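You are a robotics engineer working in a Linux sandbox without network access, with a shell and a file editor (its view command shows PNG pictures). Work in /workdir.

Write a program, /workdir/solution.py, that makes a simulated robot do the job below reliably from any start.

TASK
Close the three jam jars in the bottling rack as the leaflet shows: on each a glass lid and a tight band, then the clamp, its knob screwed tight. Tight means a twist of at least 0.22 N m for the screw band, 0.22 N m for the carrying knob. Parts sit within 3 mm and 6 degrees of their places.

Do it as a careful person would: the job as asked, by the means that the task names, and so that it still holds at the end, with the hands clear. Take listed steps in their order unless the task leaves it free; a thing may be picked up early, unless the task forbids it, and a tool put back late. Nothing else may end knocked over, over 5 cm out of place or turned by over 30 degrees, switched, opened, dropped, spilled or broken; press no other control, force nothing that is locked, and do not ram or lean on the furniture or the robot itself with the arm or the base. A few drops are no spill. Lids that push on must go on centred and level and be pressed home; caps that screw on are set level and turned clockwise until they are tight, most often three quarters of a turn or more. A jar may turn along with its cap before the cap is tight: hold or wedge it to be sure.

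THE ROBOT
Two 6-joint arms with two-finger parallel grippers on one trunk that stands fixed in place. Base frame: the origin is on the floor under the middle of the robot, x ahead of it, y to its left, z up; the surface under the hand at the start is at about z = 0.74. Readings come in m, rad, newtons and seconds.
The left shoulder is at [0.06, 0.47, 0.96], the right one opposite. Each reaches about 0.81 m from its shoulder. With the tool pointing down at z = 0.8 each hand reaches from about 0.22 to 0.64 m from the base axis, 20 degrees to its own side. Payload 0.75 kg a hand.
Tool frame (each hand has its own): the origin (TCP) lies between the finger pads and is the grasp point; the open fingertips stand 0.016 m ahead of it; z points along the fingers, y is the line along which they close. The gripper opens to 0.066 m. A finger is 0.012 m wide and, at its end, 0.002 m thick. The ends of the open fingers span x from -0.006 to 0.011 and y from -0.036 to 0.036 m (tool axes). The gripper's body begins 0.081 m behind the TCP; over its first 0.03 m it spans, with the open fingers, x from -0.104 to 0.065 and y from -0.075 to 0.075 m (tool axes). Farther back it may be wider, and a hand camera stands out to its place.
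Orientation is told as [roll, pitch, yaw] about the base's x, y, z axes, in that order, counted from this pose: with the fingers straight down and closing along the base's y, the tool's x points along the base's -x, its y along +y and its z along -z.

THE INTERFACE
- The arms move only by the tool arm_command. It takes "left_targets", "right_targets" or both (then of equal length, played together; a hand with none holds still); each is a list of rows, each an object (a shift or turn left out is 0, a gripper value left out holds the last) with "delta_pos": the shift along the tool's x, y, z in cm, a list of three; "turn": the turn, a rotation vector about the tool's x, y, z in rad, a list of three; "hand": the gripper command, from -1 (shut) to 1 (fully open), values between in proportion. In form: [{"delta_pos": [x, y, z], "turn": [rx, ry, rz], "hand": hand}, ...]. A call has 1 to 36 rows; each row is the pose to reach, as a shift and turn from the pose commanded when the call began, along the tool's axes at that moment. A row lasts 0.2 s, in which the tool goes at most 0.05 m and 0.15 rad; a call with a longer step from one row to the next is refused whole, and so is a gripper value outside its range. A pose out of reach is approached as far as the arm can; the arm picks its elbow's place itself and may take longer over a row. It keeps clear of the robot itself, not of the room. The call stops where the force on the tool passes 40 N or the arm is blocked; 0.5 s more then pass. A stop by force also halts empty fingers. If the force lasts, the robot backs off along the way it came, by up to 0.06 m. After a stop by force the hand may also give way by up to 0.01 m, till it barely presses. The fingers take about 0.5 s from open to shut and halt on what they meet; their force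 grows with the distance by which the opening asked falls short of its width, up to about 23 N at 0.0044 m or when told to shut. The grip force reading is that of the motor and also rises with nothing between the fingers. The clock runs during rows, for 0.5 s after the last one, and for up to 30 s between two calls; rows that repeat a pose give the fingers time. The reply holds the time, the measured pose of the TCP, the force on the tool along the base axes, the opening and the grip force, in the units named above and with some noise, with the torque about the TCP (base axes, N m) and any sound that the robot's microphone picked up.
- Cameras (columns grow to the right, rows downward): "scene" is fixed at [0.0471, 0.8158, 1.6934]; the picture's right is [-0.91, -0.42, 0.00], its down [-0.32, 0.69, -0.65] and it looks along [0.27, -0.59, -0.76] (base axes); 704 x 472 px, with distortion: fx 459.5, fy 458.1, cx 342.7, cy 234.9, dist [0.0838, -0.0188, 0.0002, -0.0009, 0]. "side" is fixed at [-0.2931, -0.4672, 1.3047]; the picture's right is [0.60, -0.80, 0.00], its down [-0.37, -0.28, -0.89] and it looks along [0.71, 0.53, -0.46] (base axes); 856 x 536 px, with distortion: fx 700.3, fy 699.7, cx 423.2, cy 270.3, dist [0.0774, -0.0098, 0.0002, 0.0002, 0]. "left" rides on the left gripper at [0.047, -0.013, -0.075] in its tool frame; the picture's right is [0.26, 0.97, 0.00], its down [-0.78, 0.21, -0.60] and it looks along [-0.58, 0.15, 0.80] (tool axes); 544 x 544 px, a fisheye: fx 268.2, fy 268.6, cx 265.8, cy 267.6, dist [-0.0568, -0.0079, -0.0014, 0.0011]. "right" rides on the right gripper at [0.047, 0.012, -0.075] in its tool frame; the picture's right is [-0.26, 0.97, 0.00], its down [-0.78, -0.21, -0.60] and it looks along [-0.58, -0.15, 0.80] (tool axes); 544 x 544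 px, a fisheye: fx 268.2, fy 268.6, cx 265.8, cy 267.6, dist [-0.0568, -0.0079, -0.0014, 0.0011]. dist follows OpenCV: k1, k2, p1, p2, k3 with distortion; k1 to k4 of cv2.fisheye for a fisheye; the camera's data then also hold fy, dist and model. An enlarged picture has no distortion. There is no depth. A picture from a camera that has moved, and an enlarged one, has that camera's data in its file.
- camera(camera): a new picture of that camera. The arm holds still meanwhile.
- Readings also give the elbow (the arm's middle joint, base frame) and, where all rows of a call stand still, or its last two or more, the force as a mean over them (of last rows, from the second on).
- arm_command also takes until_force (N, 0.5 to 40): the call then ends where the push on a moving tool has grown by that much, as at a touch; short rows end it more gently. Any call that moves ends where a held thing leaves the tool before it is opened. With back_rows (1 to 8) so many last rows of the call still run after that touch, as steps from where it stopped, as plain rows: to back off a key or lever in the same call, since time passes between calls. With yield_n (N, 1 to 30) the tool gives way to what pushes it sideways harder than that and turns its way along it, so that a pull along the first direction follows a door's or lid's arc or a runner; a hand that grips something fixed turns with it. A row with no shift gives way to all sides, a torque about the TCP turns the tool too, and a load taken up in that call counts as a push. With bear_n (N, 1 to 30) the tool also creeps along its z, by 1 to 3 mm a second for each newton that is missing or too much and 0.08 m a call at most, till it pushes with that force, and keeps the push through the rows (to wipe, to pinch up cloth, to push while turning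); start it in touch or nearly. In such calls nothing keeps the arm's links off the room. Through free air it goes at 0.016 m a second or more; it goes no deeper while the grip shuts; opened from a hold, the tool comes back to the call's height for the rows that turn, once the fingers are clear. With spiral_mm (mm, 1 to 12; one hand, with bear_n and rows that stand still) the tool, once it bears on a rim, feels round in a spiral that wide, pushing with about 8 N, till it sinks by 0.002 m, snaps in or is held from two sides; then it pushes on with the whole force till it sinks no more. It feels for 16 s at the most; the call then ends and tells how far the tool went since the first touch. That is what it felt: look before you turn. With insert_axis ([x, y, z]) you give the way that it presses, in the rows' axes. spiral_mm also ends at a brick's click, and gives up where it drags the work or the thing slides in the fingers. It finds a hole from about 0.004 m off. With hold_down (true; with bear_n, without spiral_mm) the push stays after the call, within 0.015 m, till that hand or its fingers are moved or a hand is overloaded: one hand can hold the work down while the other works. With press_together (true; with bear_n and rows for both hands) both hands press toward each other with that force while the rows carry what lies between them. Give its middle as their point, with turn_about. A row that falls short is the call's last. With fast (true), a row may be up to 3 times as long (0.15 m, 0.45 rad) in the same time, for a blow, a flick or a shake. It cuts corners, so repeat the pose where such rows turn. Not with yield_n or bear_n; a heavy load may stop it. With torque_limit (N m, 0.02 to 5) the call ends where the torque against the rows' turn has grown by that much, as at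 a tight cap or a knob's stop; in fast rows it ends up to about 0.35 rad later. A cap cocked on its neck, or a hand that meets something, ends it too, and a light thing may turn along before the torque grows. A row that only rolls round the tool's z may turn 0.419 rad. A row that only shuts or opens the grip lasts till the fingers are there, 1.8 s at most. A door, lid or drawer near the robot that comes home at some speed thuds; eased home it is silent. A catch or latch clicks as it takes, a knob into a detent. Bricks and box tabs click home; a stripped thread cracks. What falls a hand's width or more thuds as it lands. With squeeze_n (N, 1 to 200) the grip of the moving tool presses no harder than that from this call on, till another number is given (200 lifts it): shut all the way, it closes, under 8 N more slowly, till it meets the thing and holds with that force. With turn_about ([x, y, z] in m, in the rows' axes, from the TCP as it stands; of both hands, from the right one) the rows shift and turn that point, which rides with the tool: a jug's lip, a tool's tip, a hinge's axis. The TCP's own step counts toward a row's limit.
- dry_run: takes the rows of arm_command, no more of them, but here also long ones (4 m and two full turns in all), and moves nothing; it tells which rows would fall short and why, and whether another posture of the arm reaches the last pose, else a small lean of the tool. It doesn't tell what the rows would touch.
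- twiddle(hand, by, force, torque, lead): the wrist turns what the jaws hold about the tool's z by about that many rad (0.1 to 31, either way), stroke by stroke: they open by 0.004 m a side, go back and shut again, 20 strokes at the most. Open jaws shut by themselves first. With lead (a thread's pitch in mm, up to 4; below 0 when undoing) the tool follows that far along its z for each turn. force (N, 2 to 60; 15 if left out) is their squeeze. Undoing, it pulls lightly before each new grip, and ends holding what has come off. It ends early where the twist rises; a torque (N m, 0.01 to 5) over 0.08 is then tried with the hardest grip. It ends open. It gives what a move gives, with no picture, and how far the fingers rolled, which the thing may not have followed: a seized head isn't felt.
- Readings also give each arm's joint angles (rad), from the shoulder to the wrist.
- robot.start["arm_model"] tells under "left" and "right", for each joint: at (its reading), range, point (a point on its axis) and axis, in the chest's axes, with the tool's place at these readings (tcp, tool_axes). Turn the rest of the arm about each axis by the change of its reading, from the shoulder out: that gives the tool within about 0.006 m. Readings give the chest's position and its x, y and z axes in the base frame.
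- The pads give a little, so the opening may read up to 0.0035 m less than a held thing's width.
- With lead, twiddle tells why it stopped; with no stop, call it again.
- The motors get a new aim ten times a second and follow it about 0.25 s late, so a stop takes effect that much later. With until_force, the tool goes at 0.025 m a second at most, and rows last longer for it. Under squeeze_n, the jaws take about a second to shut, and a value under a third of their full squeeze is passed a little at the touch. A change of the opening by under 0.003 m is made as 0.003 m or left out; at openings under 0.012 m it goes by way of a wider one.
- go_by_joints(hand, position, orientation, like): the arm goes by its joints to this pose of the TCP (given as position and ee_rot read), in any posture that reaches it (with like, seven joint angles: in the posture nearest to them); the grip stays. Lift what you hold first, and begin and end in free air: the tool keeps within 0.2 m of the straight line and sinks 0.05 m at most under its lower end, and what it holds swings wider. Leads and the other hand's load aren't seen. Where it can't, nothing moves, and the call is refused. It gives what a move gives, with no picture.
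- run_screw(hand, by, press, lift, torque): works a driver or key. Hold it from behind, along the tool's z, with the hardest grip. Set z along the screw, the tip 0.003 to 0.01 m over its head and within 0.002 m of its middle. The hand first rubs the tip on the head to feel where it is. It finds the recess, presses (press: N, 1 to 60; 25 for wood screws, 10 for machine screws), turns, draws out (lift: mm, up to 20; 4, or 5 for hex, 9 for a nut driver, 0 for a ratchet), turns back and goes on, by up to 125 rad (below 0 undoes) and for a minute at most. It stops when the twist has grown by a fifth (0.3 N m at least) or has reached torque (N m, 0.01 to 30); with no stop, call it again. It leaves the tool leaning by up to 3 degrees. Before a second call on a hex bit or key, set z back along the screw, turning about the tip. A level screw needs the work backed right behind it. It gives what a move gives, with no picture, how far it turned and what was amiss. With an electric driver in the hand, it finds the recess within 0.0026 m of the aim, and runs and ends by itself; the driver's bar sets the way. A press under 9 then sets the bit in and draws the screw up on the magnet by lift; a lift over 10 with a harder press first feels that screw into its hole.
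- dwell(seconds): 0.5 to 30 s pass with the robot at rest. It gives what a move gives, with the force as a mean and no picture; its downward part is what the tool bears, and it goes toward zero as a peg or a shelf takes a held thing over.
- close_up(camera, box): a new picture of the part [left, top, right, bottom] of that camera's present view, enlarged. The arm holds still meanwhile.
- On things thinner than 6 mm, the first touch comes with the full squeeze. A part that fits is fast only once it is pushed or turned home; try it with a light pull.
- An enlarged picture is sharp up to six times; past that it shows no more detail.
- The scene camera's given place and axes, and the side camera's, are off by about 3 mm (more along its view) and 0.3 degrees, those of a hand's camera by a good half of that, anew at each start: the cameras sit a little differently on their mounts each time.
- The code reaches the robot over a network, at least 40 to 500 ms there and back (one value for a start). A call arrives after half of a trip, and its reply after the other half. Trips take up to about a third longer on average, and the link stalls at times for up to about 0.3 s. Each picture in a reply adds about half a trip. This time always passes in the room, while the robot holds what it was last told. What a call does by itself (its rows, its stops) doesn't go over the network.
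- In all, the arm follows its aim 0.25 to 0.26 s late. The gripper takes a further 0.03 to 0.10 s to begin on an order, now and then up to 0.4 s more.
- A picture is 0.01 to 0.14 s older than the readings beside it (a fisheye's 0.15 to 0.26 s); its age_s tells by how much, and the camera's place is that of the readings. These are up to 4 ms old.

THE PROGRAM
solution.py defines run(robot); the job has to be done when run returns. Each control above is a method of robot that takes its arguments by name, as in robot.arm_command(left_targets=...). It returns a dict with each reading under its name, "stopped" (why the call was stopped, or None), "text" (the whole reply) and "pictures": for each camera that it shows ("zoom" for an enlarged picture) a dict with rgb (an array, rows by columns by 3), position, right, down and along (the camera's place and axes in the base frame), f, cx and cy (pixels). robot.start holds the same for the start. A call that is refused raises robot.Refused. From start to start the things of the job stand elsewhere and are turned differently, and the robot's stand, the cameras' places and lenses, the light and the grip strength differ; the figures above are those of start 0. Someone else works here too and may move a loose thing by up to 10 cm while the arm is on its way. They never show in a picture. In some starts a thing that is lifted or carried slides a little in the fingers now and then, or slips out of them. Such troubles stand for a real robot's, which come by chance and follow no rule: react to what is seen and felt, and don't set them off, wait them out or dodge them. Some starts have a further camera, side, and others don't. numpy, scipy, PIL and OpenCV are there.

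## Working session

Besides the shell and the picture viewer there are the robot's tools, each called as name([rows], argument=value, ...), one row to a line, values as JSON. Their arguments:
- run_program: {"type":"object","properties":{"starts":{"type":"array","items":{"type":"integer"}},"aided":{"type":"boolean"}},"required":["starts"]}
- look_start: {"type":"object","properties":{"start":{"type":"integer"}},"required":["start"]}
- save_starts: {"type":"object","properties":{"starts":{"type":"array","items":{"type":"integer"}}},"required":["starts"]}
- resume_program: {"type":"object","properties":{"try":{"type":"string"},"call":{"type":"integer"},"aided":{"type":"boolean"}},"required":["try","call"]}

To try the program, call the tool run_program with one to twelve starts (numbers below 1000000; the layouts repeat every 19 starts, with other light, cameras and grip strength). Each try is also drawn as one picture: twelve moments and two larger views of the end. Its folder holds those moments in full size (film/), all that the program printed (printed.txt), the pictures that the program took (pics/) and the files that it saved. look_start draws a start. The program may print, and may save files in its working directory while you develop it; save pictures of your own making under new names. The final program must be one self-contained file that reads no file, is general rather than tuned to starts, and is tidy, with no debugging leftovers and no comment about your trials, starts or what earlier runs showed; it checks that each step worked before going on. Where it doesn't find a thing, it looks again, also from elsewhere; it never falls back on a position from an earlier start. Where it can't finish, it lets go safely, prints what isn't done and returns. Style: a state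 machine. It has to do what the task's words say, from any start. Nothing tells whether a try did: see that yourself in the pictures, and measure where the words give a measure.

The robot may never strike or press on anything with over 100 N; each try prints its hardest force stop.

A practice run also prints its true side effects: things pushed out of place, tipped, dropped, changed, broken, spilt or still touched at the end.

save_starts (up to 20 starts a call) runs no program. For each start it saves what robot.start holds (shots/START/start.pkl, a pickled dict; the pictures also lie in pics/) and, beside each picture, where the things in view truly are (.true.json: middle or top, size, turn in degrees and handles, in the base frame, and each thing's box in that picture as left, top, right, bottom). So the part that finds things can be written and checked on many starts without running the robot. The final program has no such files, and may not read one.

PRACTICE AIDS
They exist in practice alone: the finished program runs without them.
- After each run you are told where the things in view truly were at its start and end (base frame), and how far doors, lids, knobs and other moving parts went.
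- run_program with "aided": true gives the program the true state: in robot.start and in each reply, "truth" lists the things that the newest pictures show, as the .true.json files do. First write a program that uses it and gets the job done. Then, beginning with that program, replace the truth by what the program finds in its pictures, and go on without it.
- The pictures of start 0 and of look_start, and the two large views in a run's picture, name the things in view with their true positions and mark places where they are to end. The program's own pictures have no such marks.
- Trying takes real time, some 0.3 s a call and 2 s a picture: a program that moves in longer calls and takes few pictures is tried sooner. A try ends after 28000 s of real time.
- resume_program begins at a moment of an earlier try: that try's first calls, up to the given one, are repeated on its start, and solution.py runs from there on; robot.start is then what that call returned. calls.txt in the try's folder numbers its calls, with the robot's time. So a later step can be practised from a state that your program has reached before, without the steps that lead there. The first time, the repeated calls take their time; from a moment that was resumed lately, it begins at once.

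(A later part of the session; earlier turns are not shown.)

```bash
cd /workdir && wc -l src/*.py && cat src/a_geometry.py src/b_shapes.py
```

```text
  161 src/a_geometry.py
  271 src/b_shapes.py
  189 src/c_vision.py
   69 src/d_kinematics.py
   97 src/e_arm.py
   98 src/f_calibration.py
  123 src/g_hand.py
  171 src/h_finding.py
  214 src/i_planning.py
  555 src/j_job.py
 1948 total
"""Closes three jam jars in a bottling rack: jars, glass lids, screw bands, clamp and knob, in the leaflet's order.

Things are found by fitting models of their edges to the pictures. Each hand picture that shows the rack or the board
also corrects where that hand is believed to be. The job itself is the state machine Job at the end of this file.
"""
import contextlib
import enum
import itertools

import cv2
import numpy as np
from scipy.spatial import ConvexHull
from scipy.spatial.transform import Rotation

MM = 0.001
DEG = np.pi / 180
UP = np.array([0.0, 0.0, 1.0])
TOOL_DOWN = np.diag([-1.0, 1.0, -1.0])
TABLE_Z = 0.74
SAFE_HEIGHT = TABLE_Z + 0.185
FULL_OPENING = 0.066
FINGER_TIP = 0.016
TIPS = UP * FINGER_TIP
TIGHT_TWIST = 0.22


# ---------------------------------------------------------------- geometry

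def rot(vector):
    return cv2.Rodrigues(np.asarray(vector, float))[0]


def rot_y(angle):
    return rot([0, angle, 0])


def rot_z(angle):
    return rot([0, 0, angle])


def rotvec(R):
    return Rotation.from_matrix(R).as_rotvec()


def unit(v):
    return v / np.maximum(np.linalg.norm(v, axis=-1, keepdims=True), 1e-12)


def wrap(angle, period=2 * np.pi):
    return (angle + period / 2) % period - period / 2


def heading(v):
    return np.arctan2(v[1], v[0])


def swing(a, b):
    """The shortest rotation that takes direction a to direction b."""
    axis = np.cross(a, b)
    return rot(unit(axis) * np.arctan2(np.linalg.norm(axis), np.dot(a, b)))


def pose(R=None, p=(0, 0, 0)):
    T = np.eye(4)
    T[:3, 3] = p
    if R is not None:
        T[:3, :3] = R
    return T


def spun(angles):
    poses = np.tile(np.eye(4), (len(angles), 1, 1))
    poses[:, :3, :3] = Rotation.from_rotvec(np.outer(angles, UP)).as_matrix()
    return poses


def inv(T):
    return pose(T[:3, :3].T, -T[:3, :3].T @ T[:3, 3])


def apply(T, points):
    return np.asarray(points) @ T[:3, :3].T + T[:3, 3]


def shifted(T, shift):
    T = T.copy()
    T[..., :3, 3] += shift
    return T


def raised(T, height):
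    return shifted(T, UP * height)


def turned(T, R, centre):
    return pose(R, centre - R @ centre) @ T


def tilt(T):
    return np.arccos(np.clip(T[2, 2], -1, 1))


def gap(A, B):
    """The shift and turn, in the outer axes, that lead from pose A to pose B."""
    return np.r_[B[:3, 3] - A[:3, 3], rotvec(B[:3, :3] @ A[:3, :3].T)]


def nudged(T, twist):
    return pose(rot(twist[3:]) @ T[:3, :3], T[:3, 3] + twist[:3])


def carried(twists, offset):
    """The same motions (columns), told about a point that lies an offset away."""
    return np.vstack([twists[:3] + np.cross(twists[3:].T, offset).T, twists[3:]])


def line(A, B, step, turn_step):
    """Evenly spaced poses from A (left out) to B."""
    twist = gap(A, B)
    n = int(np.ceil(max(np.linalg.norm(twist[:3]) / step, np.linalg.norm(twist[3:]) / turn_step, 1)))
    return [nudged(A, twist * (i + 1) / n) for i in range(n)]


def polygon(radius, z, corners, centre=(0, 0)):
    a = np.arange(corners) * 2 * np.pi / corners
    return np.c_[centre[0] + radius * np.cos(a), centre[1] + radius * np.sin(a), np.full(corners, z)]


class Solid:
    """A convex piece of matter, given by its corners in millimetres."""

    def __init__(self, *corners):
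        self.corners = np.vstack(corners) * MM
        planes = np.unique(ConvexHull(self.corners).equations.round(6), axis=0)
        self.normals, self.offsets = planes[:, :3], planes[:, 3]

    def surface(self, spacing):
        """Points all over it, about so far apart."""
        points = []
        for triangle in self.corners[ConvexHull(self.corners).simplices]:
            n = int(2 * np.ptp(triangle, axis=0).max() / spacing) + 1
            points.append([(i, j, n - i - j) for i in range(n + 1) for j in range(n + 1 - i)] @ triangle / n)
        points = np.vstack([self.corners, *points])
        return points[np.unique(np.rint(points / spacing), axis=0, return_index=True)[1]]

    def hides(self, points, eye, margin):
        """Which points cannot be seen from the eye, the solid being grown by the margin."""
        at_eye = self.normals @ eye + self.offsets - margin
        slope = (points - eye) @ self.normals.T
        t = -at_eye / np.where(np.abs(slope) < 1e-9, 1e-9, slope)
        enter = np.where(slope <= -1e-9, t, 0).max(axis=1)
        leave = np.where(slope > -1e-9, t, 1).min(axis=1)
        return np.maximum(enter, 0) < np.minimum(leave, 1)


def prism(radius, z0, z1, corners=16, centre=(0, 0)):
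    return Solid(polygon(radius, z0, corners, centre), polygon(radius, z1, corners, centre))


def box(xs, ys, zs):
    return np.array(list(itertools.product(xs, ys, zs)), float)


# ---------------------------------------------------------------- what the things look like
# Sizes are in millimetres, each thing's origin is the middle of its foot. An edge is a row of:
# point (3), tangent (3), a direction to its coloured side (3), and the colour expected there.

ANY, BLUE, RED, GOLD, DARK, MINT = range(6)
SPINS = np.arange(48) * 7.5 * DEG
UPTURNED = range(144, 241, 6)
SOCKETS = polygon(62, 0, 3)[:, :2]
BOARD_HALF = np.array([310, 150])
BOARD_THICKNESS = 12


def edge_rows(points, tangents, inward, colour):
    rows = np.empty((len(points), 10))
    rows[:, :3], rows[:, 3:6], rows[:, 6:9], rows[:, 9] = points * MM, unit(tangents), unit(inward), colour
    return rows


def curve(points, colour):
    tangents = np.roll(points, -1, 0) - np.roll(points, 1, 0)
    return edge_rows(points, tangents, points.mean(axis=0) - points, colour)


def stack_edges(rings, eye, colour, spacing, creases=(), ridges=False):
    """The silhouette of a convex stack of polygons, and the visible part of the rings named in creases."""
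    rings = np.array(rings)
    after = np.roll(rings, -1, 1)
    middle = rings.mean(axis=(0, 1))
    normals = np.cross(after[:-1] - rings[:-1], rings[1:] - rings[:-1])
    walls = ((eye - rings[:-1]) * normals).sum(axis=2) > 0
    n = rings.shape[1]
    facing = np.vstack([np.full(n, eye[2] < rings[0, 0, 2]), walls, np.full(n, eye[2] > rings[-1, 0, 2])])
    before = np.roll(walls, 1, 1)
    creased = np.isin(np.arange(len(rings)), creases)[:, None]
    groups = [(rings, after, facing[:-1] ^ facing[1:], colour), (rings, after, facing[:-1] & facing[1:] & creased, ANY),
              (rings[:-1], rings[1:], walls ^ before, colour), (rings[:-1], rings[1:], walls & before & ridges, ANY)]
    rows = []
    for starts, ends, chosen, kind in groups:
        a, b = starts[chosen], ends[chosen]
        counts = np.maximum(1, np.round(np.linalg.norm(b - a, axis=1) / spacing)).astype(int)
        which = np.repeat(np.arange(len(a)), counts)
        share = (np.arange(len(which)) - (np.cumsum(counts) - counts)[which] + 0.5) / counts[which]
        points = a[which] + (b - a)[which] * share[:, None]
        rows.append(edge_rows(points, (b - a)[which], middle - points, kind))
    return np.vstack(rows)


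def lathe(profile, corners=48, centre=(0, 0)):
    return [polygon(radius, z, corners, centre) for radius, z in profile]


class Grip:
    """A way to hold a shape: a point of the fingers, depth behind their tips, meets its axis at a height."""

    def __init__(self, height, width, depth=0, leans=range(-36, 55, 6), every=1, first=0, cost=0):
        self.height, self.width, self.depth = height * MM, width * MM, depth * MM
        self.leans, self.cost = np.array(leans) * DEG, cost
        self.allowed = np.arange(len(SPINS)) % every == first
        self.opening = min(self.width + 13 * MM, FULL_OPENING)

    def tools(self, lean, spins):
        """Tool poses in the shape's frame, leaning toward each of the headings in spins."""
        R = rot_y(lean) @ np.diag([1.0, -1, -1])
        point = [4 * MM * np.clip(wrap(lean, np.pi) / 0.4, -0.5, 1) * (self.depth == 0), 0, FINGER_TIP - self.depth]
        return spun(spins) @ pose(R, UP * self.height - R @ point)


class Shape:
    """solids: the matter; opaque: what hides its own edges; period: its turn of symmetry.

    contrasts: how it stands out from above at the height level, as (colour, a ring that has more of it,
    a ring that has less, the usual difference); enough: the least share of its edges that must be met.

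    topples: whether it falls over, rather than back, when tilted; rests_on_side: whether it can be left so;
    entry: how far over its place it first engages; slides: how far over its place it is let go.
    """
    opaque = ()
    period = None
    topples, rests_on_side = False, True
    slides = 0

    @property
    def turns(self):
        """The SPINS, by index, after which it is the same as before."""
        return range(0, len(SPINS), round(self.period / SPINS[1]) if self.period else 1)

    def belies(self, view, T):
        """Whether its colours in a view speak against a pose that its edges allow."""
        return False

    def visible_edges(self, eye):
        rows = np.vstack(self.edges(eye / MM))
        for solid in self.opaque:
            rows = rows[~solid.hides(rows[:, :3], eye, -0.4 * MM)]
        return rows


class Board(Shape):
    name, height, enough = 'board', BOARD_THICKNESS * MM, 0.33
    solids = [Solid(box([-310, 310], [-150, 150], [0, BOARD_THICKNESS]))]

    def edges(self, eye):
        corners = np.array([[1, 1], [-1, 1], [-1, -1], [1, -1]])
        rings = [np.c_[corners * (BOARD_HALF - inset), np.full(4, z)] for inset, z in ((0.5, 0.5), (0.5, 11.5))]
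        return [stack_edges(rings, eye, BLUE, 8)]


class Rack(Shape):
    name, height, period = 'rack', 124 * MM, 120 * DEG
    level, contrasts, enough = 10 * MM, [(BLUE, (0, 95), (105, 125), 2.0)], 0.27
    solids = opaque = ([prism(99, 0, 9, 32), prism(8, 10, 95), prism(4, 95, 124, 8)]
                       + [prism(34.4, 10, 32, 6, centre) for centre in SOCKETS])

    def edges(self, eye):
        rows = [stack_edges(lathe([(99, 0.3), (100, 2), (100, 8), (98, 10)], 120), eye, BLUE, 6),
                stack_edges(lathe([(8, 45), (8, 95)], 16), eye, ANY, 4),
                stack_edges(lathe([(3.9, 99), (3.9, 123), (3, 124)], 12), eye, ANY, 3)]
        rows[1:] = [part[part[:, 2] > low * MM] for part, low in zip(rows[1:], (45.5, 99.5))]
        return rows + [stack_edges(lathe([(34.4, 10), (34.4, 32)], 6, centre), eye, ANY, 5, creases=[1], ridges=True)
                       for centre in SOCKETS]


class Jar(Shape):
    name, height, period = 'jar', 74 * MM, 60 * DEG
    level, contrasts, topples = 34 * MM, [(RED, (0, 22), (45, 55), 0.7)], True
    enough, entry = 0.24, 22 * MM
    grips = [Grip(63, 43, leans=range(-18, 55, 6))]
    grips += [Grip(height, width, depth, range(-150, 151, 6), 8, first, cost)
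              for height, depth, cost in ((34, 12, 1), (23, 6, 1.6), (14, 3, 2.6)) for width, first in ((58, 4), (50, 0))]
    solids = [Solid(*lathe([(28.9, 0), (28.9, 54), (24, 60)], 6)), prism(21.5, 58, 74)]
    jam = [lathe([(26, 4), (26, 53), (19.7, 59.5)], 6), lathe([(17, 59.5), (17, 66.5)], 36)]
    opaque = [Solid(*rings) for rings in jam]

    def edges(self, eye):
        body = stack_edges(self.jam[0], eye, RED, 3)
        glass = stack_edges(lathe([(28.9, 0), (28.9, 54)], 6), eye, ANY, 4)
        neck = stack_edges(lathe([(21.5, 60), (21.5, 73.7)], 40), eye, ANY, 3, creases=[1])
        rows = [body[body[:, 2] < 59 * MM], glass[glass[:, 2] < 53.9 * MM], neck[neck[:, 2] > 60.1 * MM]]
        return rows + [curve(self.jam[1][1], RED)]


class Lid(Shape):
    name, height = 'lid', 14 * MM
    level, contrasts = 9 * MM, [(MINT, (0, 10), (15, 23), 0.25)]
    enough, entry = 0.25, 7 * MM
    grips = [Grip(7, 43, leans=range(-24, 73, 6)), Grip(9.5, 43, leans=UPTURNED)]
    solids = [prism(16.5, 0, 6), prism(21.5, 6, 14)]

    def edges(self, eye):
        gasket = stack_edges(lathe([(21.5, 6), (21.5, 8.7)]), eye, RED, 3, creases=[1])
        glass = stack_edges(lathe([(21.4, 8.7), (21.4, 13), (20.4, 14)]), eye, ANY, 3)
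        hole = curve(polygon(16.5, 8.7, 36), RED)
        hole[:, 6:9] *= -1
        return [gasket, glass[glass[:, 2] > 8.8 * MM], hole]

    def belies(self, view, T):
        """The gasket is bright from below, and pale through the glass."""
        rings = apply(T, np.array(lathe([(19, 8), (8, 8)])) * MM)
        gasket, glass = np.median(colour_cues(view.sample(view.project(rings)))[..., RED], axis=1)
        return (gasket - glass > 0.53) == (apply(inv(T), view.T[:3, 3])[2] > 0)


class Band(Shape):
    name, height = 'band', 20 * MM
    level, contrasts = 18 * MM, [(GOLD, (17, 25), (33, 39), 0.6), (DARK, (0, 12), (33, 39), 0.4)]
    enough, entry, pitch = 0.35, 13 * MM, 3.4 * MM
    grips = [Grip(7, 52), Grip(13, 52, leans=UPTURNED)]
    solids = [prism(26, 0, 20)]

    def edges(self, eye):
        wall = stack_edges(lathe([(26, 0), (26, 17), (25.2, 20)], 60), eye, GOLD, 2.5)
        return [wall, curve(polygon(16, 20, 40), ANY)]


class Clamp(Shape):
    name, height, period = 'clamp', 16 * MM, 120 * DEG
    level, contrasts = 16 * MM, [(DARK, (0, 4), (7, 11), 0.7)]
    enough, entry, slides, rests_on_side = 0.3, 29 * MM, 2.5 * MM, False
    grips = [Grip(8, 26)]
    blade = np.array([[10, -7.5], [66, -9.5], [70.5, -7], [72.5, 0], [70.5, 7], [66, 9.5], [10, 7.5]])
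    blades = [[np.c_[corners, np.full(7, z)] @ rot_z(k * 120 * DEG).T for z in (0, 4)]
              for k, corners in enumerate([blade] * 3)]
    solids = opaque = [prism(13, 0, 16)] + [Solid(*rings) for rings in blades]

    def edges(self, eye):
        arms = np.vstack([stack_edges(rings, eye, ANY, 3.5) for rings in self.blades])
        hub = stack_edges(lathe([(13, 4), (13, 16)], 36), eye, ANY, 2, creases=[1])
        return [arms[np.hypot(arms[:, 0], arms[:, 1]) > 15 * MM], hub[hub[:, 2] > 4.1 * MM],
                curve(polygon(4.6, 16, 16), ANY)]


class Knob(Shape):
    name, height, period = 'knob', 34 * MM, 45 * DEG
    level, contrasts, topples = 26 * MM, [(DARK, (0, 15), (26, 32), 0.8)], True
    enough, entry, pitch = 0.35, 6 * MM, 1.25 * MM
    grips = [Grip(21, 36), Grip(28, 36, leans=UPTURNED)]
    solids = [prism(11, 0, 19), prism(18, 19, 34)]
    opaque = [prism(11, 0, 19), prism(17, 19, 31)]
    lobes = 17.3 + 0.7 * np.cos(8 * np.arange(48) * 2 * np.pi / 48)

    def edges(self, eye):
        head = stack_edges(lathe([(self.lobes, 19), (self.lobes, 31), (self.lobes - 2.6, 34)]), eye, DARK, 2.5)
        shank = stack_edges(lathe([(11, 0), (11, 19)], 28), eye, DARK, 2.5)
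        return [rows[~behind.hides(2 * rows[:, :3] - eye * MM, eye * MM, MM)]
                for rows, behind in zip((head, shank), self.opaque)]


BOARD, RACK, JAR, LID, BAND, CLAMP, KNOB = Board(), Rack(), Jar(), Lid(), Band(), Clamp(), Knob()

FINGER = Solid(box([-6, 8], [0, 2.5], [16]), box([-27, 22], [4, 26], [-32]), box([-32, 31], [5, 31], [-48]),
               box([-32, 31], [6, 32], [-58]), box([-22, 22], [8, 32], [-80]))
HAND_BODY = [Solid(box([-28, 24], [-78, 78], [-110, -73])), Solid(box([-104, 0], [-25, 25], [-150, -81]))]
CAMERA_AND_WRIST = [Solid(box([38, 66], [-26, 26], [-97, -70])), Solid(box([-35, 35], [-35, 35], [-240, -110]))]
FINGER_POINTS = np.vstack([FINGER.surface(6 * MM), [p for p in FINGER.surface(2.5 * MM) if p[2] > 0]])
BODY_POINTS = np.vstack([solid.surface(9 * MM) for solid in HAND_BODY + CAMERA_AND_WRIST])
PLATFORM = box([0, 0.195], [-1, 1], [0.85])
COUNTER_CORNER = np.array([0.015, -0.33, 0.16])


def hand_solids(opening):
    """The gripper's pieces as (pose in the tool frame, solid)."""
    fingers = [(pose(np.diag([1.0, side, 1.0]), [0, side * opening / 2, 0]), FINGER) for side in (1, -1)]
    return fingers + [(np.eye(4), solid) for solid in HAND_BODY]


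def hand_points(opening):
    finger = FINGER_POINTS + [0, opening / 2, 0]
    return np.vstack([finger, finger * [1, -1, 1], BODY_POINTS])


def counter_room(board, points):
    """By how much points keep more than a safe distance from the counter, whose top overhangs the table's right end."""
    x, y, z = (points - board.T[:3, 3] - COUNTER_CORNER).T
    return np.max([-x, y + np.clip(-z - 0.03, 0, 0.02), z], axis=0).min() - 10 * MM


class Thing:
    """A shape at a pose; merit tells how well it was last seen."""

    def __init__(self, shape, T, merit=0):
        self.shape, self.T, self.merit = shape, T, merit

    @property
    def middle(self):
        return apply(self.T, [0, 0, self.shape.height / 2])

    @property
    def sure(self):
        return self.merit > 1.3 * self.shape.enough

    def corners(self):
        return apply(self.T, np.vstack([solid.corners for solid in self.shape.solids]))

    def pieces(self):
        return [(self.T, solid) for solid in self.shape.solids]

    def moved(self, motion):
        return Thing(self.shape, motion @ self.T, self.merit)

    def turned(self, R, centre):
        return self.moved(turned(np.eye(4), R, centre))

    def levelled(self, most):
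        """The thing set upright, unless it is tilted by more than so much."""
        return self if tilt(self.T) > most else self.turned(swing(self.T[:3, 2], UP), self.middle)

    def over(self, tool):
        """How far its top stands over the fingertips of a tool."""
        return self.corners()[:, 2].max() - apply(tool, TIPS)[2]
```

```bash
cd /workdir && cat src/c_vision.py src/h_finding.py
```

```text
# ---------------------------------------------------------------- pictures, and fitting shapes to them

def colour_cues(rgb):
    """How blue, red, golden, dark and mint colours are, whatever the light."""
    r, g, b = np.moveaxis(np.log(rgb + 12.0), -1, 0)
    return np.stack([0 * r, b - r, 1.5 * r - 2.4 * g + 0.9 * b, (r + g) / 2 - b, -(r + g + b) / 3, 1.4 * g - r], axis=-1)


class View:
    """A picture with its lens, its camera's pose T, and the solids that ride in front of that camera."""

    def __init__(self, picture):
        self.rgb = cv2.GaussianBlur(picture['rgb'].astype(np.float32), (0, 0), 0.6)
        u, _, vt = np.linalg.svd(np.array([picture['right'], picture['down'], picture['along']]).T)
        self.T = pose(u @ vt, picture['position'])
        self.focal = np.array([picture['f'], picture.get('fy', picture['f'])])
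        self.centre = np.array([picture['cx'], picture['cy']])
        self.dist = picture.get('dist', np.zeros(5))
        self.fisheye = picture.get('model') == 'fisheye'
        self.riders = []

    def project(self, points):
        X = (np.asarray(points) - self.T[:3, 3]) @ self.T[:3, :3]
        k = self.dist
        if self.fisheye:
            r = np.maximum(np.hypot(X[..., 0], X[..., 1]), 1e-9)
            angle = np.minimum(np.arctan2(r, X[..., 2]), 1.6)
            a2 = angle * angle
            flat = X[..., :2] * (angle * (1 + a2 * (k[0] + a2 * (k[1] + a2 * (k[2] + a2 * k[3])))) / r)[..., None]
        else:
            flat = np.clip(X[..., :2] / np.maximum(X[..., 2:], 1e-3), -1.4, 1.4)
            x, y = flat[..., 0], flat[..., 1]
            r2 = x * x + y * y
            skew = np.stack([2 * k[2] * x * y + k[3] * (r2 + 2 * x * x), 2 * k[3] * x * y + k[2] * (r2 + 2 * y * y)], -1)
            flat = flat * (1 + r2 * (k[0] + r2 * (k[1] + r2 * k[4])))[..., None] + skew
        return flat * self.focal + self.centre

    def shows(self, pixels, border=5):
        height, width = self.rgb.shape[:2]
        inside = ((pixels > border) & (pixels < [width - 1 - border, height - 1 - border])).all(axis=-1)
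        if self.fisheye:
            inside &= np.linalg.norm(pixels - self.centre, axis=-1) < 1.02 * self.focal[0] - border
        return inside

    def sees(self, points, things=(), margin=1.0 * MM):
        """Which points lie in the picture and behind neither the hand nor one of the things."""
        seen = self.shows(self.project(points))
        pieces = [(self.T @ T, solid) for T, solid in self.riders] + [p for thing in things for p in thing.pieces()]
        for T, solid in pieces:
            back = inv(T)
            seen[seen] = ~solid.hides(apply(back, points[seen]), apply(back, self.T[:3, 3]), margin)
        return seen

    def sample(self, pixels, image=None):
        pixels = pixels.astype(np.float32)
        image = self.rgb if image is None else image
        return cv2.remap(image, pixels[..., 0], pixels[..., 1], cv2.INTER_LINEAR, borderMode=cv2.BORDER_REPLICATE)


class Trace:
    """The edges that some things should show in a view, and the steps in colour found across each."""
    STEP = 0.5

    def __init__(self, view, things, others, reach):
        self.view = view
        rows = []
        for thing in things:
            edges = thing.shape.visible_edges(apply(inv(thing.T), view.T[:3, 3]))
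            edges[:, :9] = (edges[:, :9].reshape(-1, 3) @ thing.T[:3, :3].T).reshape(-1, 9)
            edges[:, :3] += thing.T[:3, 3]
            cover = [other for other in (*things, *others) if other is not thing and other.shape is not BOARD]
            rows.append(edges[view.sees(edges[:, :3], cover)])
        rows = np.vstack(rows)
        self.points = rows[:, :3]
        self.pixels = view.project(self.points)
        along = unit(view.project(self.points + rows[:, 3:6] * 1e-4) - self.pixels)
        normal = along[:, ::-1] * [1, -1]
        inward = view.project(self.points + rows[:, 6:9] * 1e-4) - self.pixels
        self.normal = normal * np.where((normal * inward).sum(axis=1) < 0, -1, 1)[:, None]
        self.offsets = np.arange(-np.ceil(reach), np.ceil(reach) + 0.1, self.STEP)
        self.strength = self.places = np.zeros((len(rows), len(self.offsets)))
        if len(rows):
            self.measure(along, rows[:, 9].astype(int))

    def measure(self, along, colours):
        steps = np.arange(-5, len(self.offsets) + 5) * self.STEP + self.offsets[0]
        spots = self.pixels[:, None] + self.normal[:, None] * steps[:, None]
        lanes = [self.view.sample(spots + along[:, None] * side) for side in (-1, 0, 1)]
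        profile = sum(lanes) / 3
        level = profile.mean(axis=2, keepdims=True)
        shade = (level + 12) / (level.mean(axis=1, keepdims=True) + 12)
        toned = (profile + 12) / np.where(colours[:, None, None] == BLUE, np.sqrt(shade), 1)
        slope = np.linalg.norm(toned[:, 5:-3] - toned[:, 3:-5], axis=2)
        sideways = np.linalg.norm(lanes[2] - lanes[0], axis=2)[:, 5:-5] / 2
        before, here, after = slope[:, :-2], slope[:, 1:-1], slope[:, 2:]
        peak = (here > before) & (here >= after)
        bend = np.maximum(2 * here - before - after, 1e-6)
        self.places = self.offsets + self.STEP * np.where(peak, (after - before) / (2 * bend), 0)
        floor = 2.0 + 0.035 * profile[:, 5:-5].mean(axis=2)
        cue = np.take_along_axis(colour_cues(profile), colours[:, None, None], axis=2)[..., 0]
        fitting = np.where(colours[:, None] == ANY, 0.7, np.clip((cue[:, 8:-2] - cue[:, 2:-8]) / 0.08, 0.1, 1))
        self.strength = peak * fitting * here ** 2 / (here ** 2 + floor ** 2 + (2 * sideways) ** 2)
        self.strength *= np.sqrt(here / (cv2.dilate(here, np.ones((1, 13))) + 1e-6))

    def lever(self, centre, basis):
        """Pixels that each edge moves along its normal per unit of each twist (about centre) in the basis."""
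        moves = basis[:, None, :3] + np.cross(basis[:, None, 3:], self.points - centre)
        return (((self.view.project(self.points + moves * 0.01) - self.pixels) * self.normal).sum(axis=2) * 100).T

    def match(self, expected, width):
        """Where each edge is found near its expected offset, and how surely."""
        odds = self.strength ** 2 * np.exp(-0.5 * ((self.places - expected[:, None]) / width) ** 2)
        total = odds.sum(axis=1)
        return (odds * self.places).sum(axis=1) / np.maximum(total, 1e-9), total / (total + 0.15)

    def support(self, width=0.9):
        return (self.strength * np.exp(-0.5 * (self.places / width) ** 2)).max(axis=1)


def freedom(shift, turn, R=np.eye(3)):
    """Twists, one standard deviation each, along and about the axes R; those of size 0 are left out."""
    sizes = np.r_[np.broadcast_to(shift, 3), np.broadcast_to(turn, 3)]
    return (np.kron(np.eye(2), R.T) * sizes[:, None])[sizes > 0]


def motion(twist, centre):
    return shifted(turned(np.eye(4), rot(twist[3:]), centre), twist[:3])


class Fit:
    """Moves things as one, within the freedom given, till their edges lie on those in the views.

    x: the motion found, by twist of the basis; information: how well each is known; count: the edges in sight;
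    quality: the share of them that is met; found: the first of the things, moved.
    """
    EDGE_NOISE = 1.5

    def __init__(self, views, things, basis, centre, others=(), widths=(3.0, 1.8, 1.0), start=None):
        self.x = np.zeros(len(basis)) if start is None else start
        self.information = np.eye(len(basis))
        for width in (*widths, None):
            twist = self.x @ basis
            moved = [thing.moved(motion(twist, centre)) for thing in things]
            self.traces = [Trace(view, moved, others, 2.5 * (width or 1) + 1) for view in views]
            if width:
                self.settle([trace.lever(centre + twist[:3], basis) for trace in self.traces], width)
        support = np.concatenate([trace.support() for trace in self.traces])
        self.count = len(support)
        self.quality = support.sum() / (self.count + 5)
        self.found = Thing(moved[0].shape, moved[0].T, self.quality - 0.004 * self.x @ self.x)

    def settle(self, levers, width):
        step = np.zeros(len(self.x))
        for narrow in (1, 1, 0.8, 0.7):
            self.information, pull = np.eye(len(step)), -self.x
            for trace, lever in zip(self.traces, levers):
                found, weight = trace.match(lever @ step, width * narrow)
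                weighted = lever.T * weight / (self.EDGE_NOISE * max(width, 1)) ** 2
                self.information, pull = self.information + weighted @ lever, pull + weighted @ found
            step = np.linalg.solve(self.information, pull)
        self.x = self.x + step


def search(views, things, basis, centre, others=(), tries=4):
    """The best of several fits, begun at the most promising of many poses spread over the freedom."""
    spreads = [np.linalg.norm(Trace(view, things, others, 1).lever(centre, basis), axis=1) for view in views]
    spread = np.percentile(np.concatenate(spreads + [[1.0]]), 80)
    blur = max(1.0, spread / 4)
    samples = np.random.default_rng(0).normal(size=(2500, len(basis)))
    samples[0] = 0
    score, count = np.zeros(len(samples)), 5
    for view in views:
        trace = Trace(view, things, others, min(3 * spread + 2, 70))
        if len(trace.points):
            bell = np.exp(-0.5 * ((trace.offsets[:, None] - trace.offsets) / blur) ** 2)
            table = np.cbrt(trace.strength ** 3 @ bell ** 3)
            index = np.rint((trace.lever(centre, basis) @ samples.T - trace.offsets[0]) / trace.STEP).astype(int)
            score += np.take_along_axis(np.minimum(table, 1), np.clip(index, 0, len(bell) - 1), axis=1).sum(axis=0)
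            count += len(table)
    score = score / count - 0.004 * (samples ** 2).sum(axis=1)
    widths = tuple(w for w in (9.0, 5.0, 3.0) if w < 2.2 * blur) + (1.8, 1.0)
    fits = []
    for _ in range(tries):
        best = samples[np.argmax(score)]
        score[np.linalg.norm(samples - best, axis=1) < 1] = -np.inf
        fits.append(Fit(views, things, basis, centre, others, widths, best))
    return max(fits, key=lambda fit: fit.found.merit)


# ---------------------------------------------------------------- finding things on the table

ON_SIDE = rot_y(90 * DEG) @ rot_z(30 * DEG)
CELL = 2 * MM
TABLE_GRID = np.stack(np.meshgrid(np.arange(0.16, 0.86, CELL), np.arange(-0.56, 0.56, CELL), [TABLE_Z],
                                  indexing='ij'), axis=-1)[:, :, 0]


def beyond(board, points):
    """How far points lie outside the board, along its length and along its width."""
    return np.abs(apply(inv(board.T), points)[..., :2]) - BOARD_HALF * MM


def clarity(eye, points):
    """How well, from 0 to 1, a hand's camera shows points of the table: near and from above is best."""
    rays = eye[:3, 3] - points
    distance = np.linalg.norm(rays, axis=-1)
    return (np.minimum(0.32 / distance, 1) * rays[..., 2] / distance) ** 2


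def clearest(things):
    return max(filter(None, things), key=lambda thing: thing.merit, default=None)


def ring_mean(image, radii):
    steps = np.arange(-radii[1] // 2, radii[1] // 2 + 1) * CELL / MM
    distance = np.hypot(*np.meshgrid(steps, steps))
    kernel = ((distance >= radii[0]) & (distance <= radii[1])).astype(np.float32)
    return cv2.filter2D(image.astype(np.float32), -1, kernel / kernel.sum())


def likely_spots(shape, views, board, known, count, lift=None):
    """Places where the views show the shape's colours, best first, as (point, strength).

    With a lift it may lie so high over the ground and anyhow, so that only its main colour is asked for.
    """
    points = TABLE_GRID + UP * (shape.level + (lift or 0))
    if board:
        points[..., 2] += BOARD.height * np.clip(1.3 - beyond(board, points).max(axis=-1) / 0.02, 0, 1)
    total, weight = np.zeros(points.shape[:2]), 0.5
    coarse = points[1::3, 1::3]
    for view in views:
        seen = view.sees(coarse.reshape(-1, 3), known).reshape(coarse.shape[:2])
        seen = cv2.resize(seen.astype(np.float32), total.shape[::-1]) > 0.99
        cues = colour_cues(view.sample(view.project(points))) * seen[..., None]
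        score, usable = 1.0, seen
        for colour, more, less, usual in shape.contrasts if lift is None else shape.contrasts[:1]:
            shares = [ring_mean(seen, ring) for ring in (more, less)]
            means = [ring_mean(cues[..., colour], ring) / (share + 1e-3) for ring, share in zip((more, less), shares)]
            score = np.minimum(score, np.tanh((means[0] - means[1]) / usual))
            usable = usable & (shares[0] > 0.8) & (shares[1] > 0.4)
        worth = usable * (2 * clarity(view.T, points) if view.fisheye else 1)
        total, weight = total + worth * score, weight + worth
    total /= weight
    if board:
        total[(beyond(board, points) > [0.08, 0.2]).any(axis=-1)] = -1
    spots = []
    for _ in range(count):
        best = np.unravel_index(np.argmax(total), total.shape)
        spots.append((points[best], total[best]))
        total[np.linalg.norm(points - points[best], axis=-1) < 0.03] = -1
    return [(point, strength) for point, strength in spots if strength > 0.1]


def grounded(shape, R, spot, ground):
    """The pose, turned by R, in which a shape touches the ground under a spot."""
    lowest = min((solid.corners @ R[2]).min() for solid in shape.solids)
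    return pose(R, [*(spot - R[:, 2] * shape.level)[:2], ground - lowest])


def resting_poses(shape, spot, board):
    """The ways in which a shape may rest at a spot: flat, tilted on the board's edge, or on its side."""
    outside = beyond(board, spot)
    grounds = [TABLE_Z + BOARD.height] * int(outside.max() < 0.008) + [TABLE_Z] * int(outside.max() > 0.005)
    spins = [rot_z(a) for a in np.arange(0, shape.period or 0.1, 30 * DEG)]
    spin = 10 * DEG if shape.period else 0
    shift = 2 * MM + shape.height / 20
    for ground, S in itertools.product(grounds, spins):
        yield grounded(shape, S, spot, ground), freedom([shift, shift, 0.5 * MM], [0, 0, spin])
    for axis in np.flatnonzero((outside > -0.008) & (outside.max() < 0.025 + shape.level)):
        outward = board.T[:3, axis] * np.sign(board.T[:3, axis] @ (spot - board.T[:3, 3]))
        for angle, S in itertools.product((15, 33, 50), spins):
            R = rot(np.cross(UP, outward) * angle * DEG) @ S
            yield grounded(shape, R, spot, TABLE_Z), freedom([shift, shift, 1.5 * MM], [6 * DEG, 6 * DEG, spin])
    for ground, angle in itertools.product(grounds * shape.topples, np.arange(12) * 30 * DEG):
        R = rot_z(angle) @ ON_SIDE
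        yield grounded(shape, R, spot, ground), freedom([shift, shift, 1.5 * MM], [4 * DEG, 4 * DEG, 10 * DEG])


def fallen_poses(shape, spot):
    """All the attitudes in which a shape may have come down on or against something at a spot."""
    turns = np.array([9, 9, 10 * bool(shape.period)]) * DEG
    for angle, spin in itertools.product(np.arange(0, 181, 30) * DEG, np.arange(0, shape.period or 0.1, 30 * DEG)):
        for turn in polygon(angle, 0, max(1, round(12 * np.sin(angle)))):
            T = grounded(shape, rot(turn) @ rot_z(spin), spot, spot[2] - shape.level)
            yield T, np.vstack([freedom([5 * MM, 5 * MM, 3.5 * MM], 0), freedom(0, turns, T[:3, :3])])


def identify(shape, spot, poses, views, known, breadth=1):
    """The shape in the pose that best explains the views, at a spot or, with more breadth, farther around it."""
    around = spot + polygon(0.025, 0, 8)
    clearness = [view.sees(around, known).mean() ** 2 / np.linalg.norm(view.T[:3, 3] - spot) for view in views]
    chosen = [views[i] for i in np.argsort(clearness)[::-1][:3] if clearness[i] > 0.4 * max(clearness)]
    options = [Thing(shape, pose(p=spot))]
    for T, basis in poses if chosen else ():
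        thing = Thing(shape, T)
        options.append(search(chosen, [thing], basis * np.repeat([breadth, 1], 3), thing.middle, known, breadth).found)
        options[-1].merit -= 0.02 * (tilt(T) > 0.1)
    return clearest(options)


def find_parts(shape, wanted, views, board, known):
    """Up to so many things of a shape that the views show, besides the known ones."""
    found = []
    for spot, strength in likely_spots(shape, views, board, known, 14):
        others = known + found
        sure = sum(thing.sure for thing in found)
        if sure < wanted and all(np.linalg.norm(other.middle - spot) > 0.035 for other in others):
            poses = list(resting_poses(shape, spot, board))
            thing = identify(shape, spot, poses, views, others)
            if strength > 0.4 and thing.merit > 0.4 * shape.enough and not thing.sure:
                thing = clearest([thing, identify(shape, spot, poses, views, others, 2)])
            note('  cand', shape.name, spot, '%.2f %.2f' % (strength, thing.merit), thing)  # dev
            if thing.merit > shape.enough and all(np.linalg.norm(other.middle - thing.middle) > 0.03 for other in others):
                found.append(thing)
    return sorted(found, key=lambda thing: -thing.merit)[:wanted]


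def right_way_up(thing, views, known):
    """The thing as it is or turned over, whichever the views bear out better."""
    other = thing.turned(rot(thing.T[:3, 0] * np.pi), thing.middle)
    other = identify(thing.shape, thing.middle, [(other.T, freedom(2 * MM, 3 * DEG))], views, known)
    note('  either', thing.merit, thing, other.merit, other)  # dev
    views = [view for view in views if view.sees(thing.middle[None], known).all()]
    return max(thing, other, key=lambda way: way.merit * 0.7 ** sum(way.shape.belies(view, way.T) for view in views))


def find_anyhow(shape, views, board, rack, known, heights):
    """The likeliest further thing of a shape, even if it has fallen on the ground or at one of some heights in the rack."""
    best = clearest([Thing(shape, np.eye(4)), *find_parts(shape, 1, views, board, known)])
    for lift in (0, *heights):
        spots = [spot for spot, _ in ([] if best.sure else likely_spots(shape, views, board, known, 8, lift))
                 if all(np.linalg.norm((other.middle - spot)[:2]) > 0.03 for other in known if other.shape is shape)
                 and (not lift or np.linalg.norm((rack.middle - spot)[:2]) < 0.11)]
        for spot in spots[:2]:
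            if not best.sure:
                best = clearest([best, identify(shape, spot, fallen_poses(shape, spot), views, known)])
                note('  fallen', shape.name, spot, best.merit / shape.enough, best)  # dev
    return right_way_up(best, views, known)


def slide_board(views, board, rack):
    """The board, moved along its length to where the views show its ends."""
    guesses = [board.moved(pose(p=board.T[:3, 0] * shift)) for shift in np.arange(-90, 91, 6) * MM]
    basis = freedom([3 * MM, 3 * MM, 0], [0, 0, 0.4 * DEG])
    return clearest(Fit(views, [guess], basis, guess.middle, [rack]).found for guess in guesses)


def find_rack(view, mounted, yaw):
    """Yields the board and the rack, turned about as yaw tells, if a fixed camera shows it with what is mounted on it."""
    for spot, _ in likely_spots(RACK, [view], None, [], 1):
        poses = shifted(spun(yaw + np.arange(-45, 61, 15) * DEG), [*spot[:2], TABLE_Z + BOARD.height])
        groups = [[Thing(RACK, T)] + [thing.moved(T) for thing in mounted] for T in poses]
        rack = clearest(search([view], things, freedom([0.012, 0.012, 0], [0, 0, 7 * DEG]), spot).found for things in groups)
        note('rack', rack.merit)  # dev
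        if rack.merit > RACK.enough:
            board = Thing(BOARD, pose(rot_z(90 * DEG), [*spot[:2], TABLE_Z]))
            board = search([view], [board], freedom([0.04, 0.04, 0], [0, 0, 4 * DEG]), spot, [rack], tries=12).found
            yield slide_board([view], board, rack), rack
```

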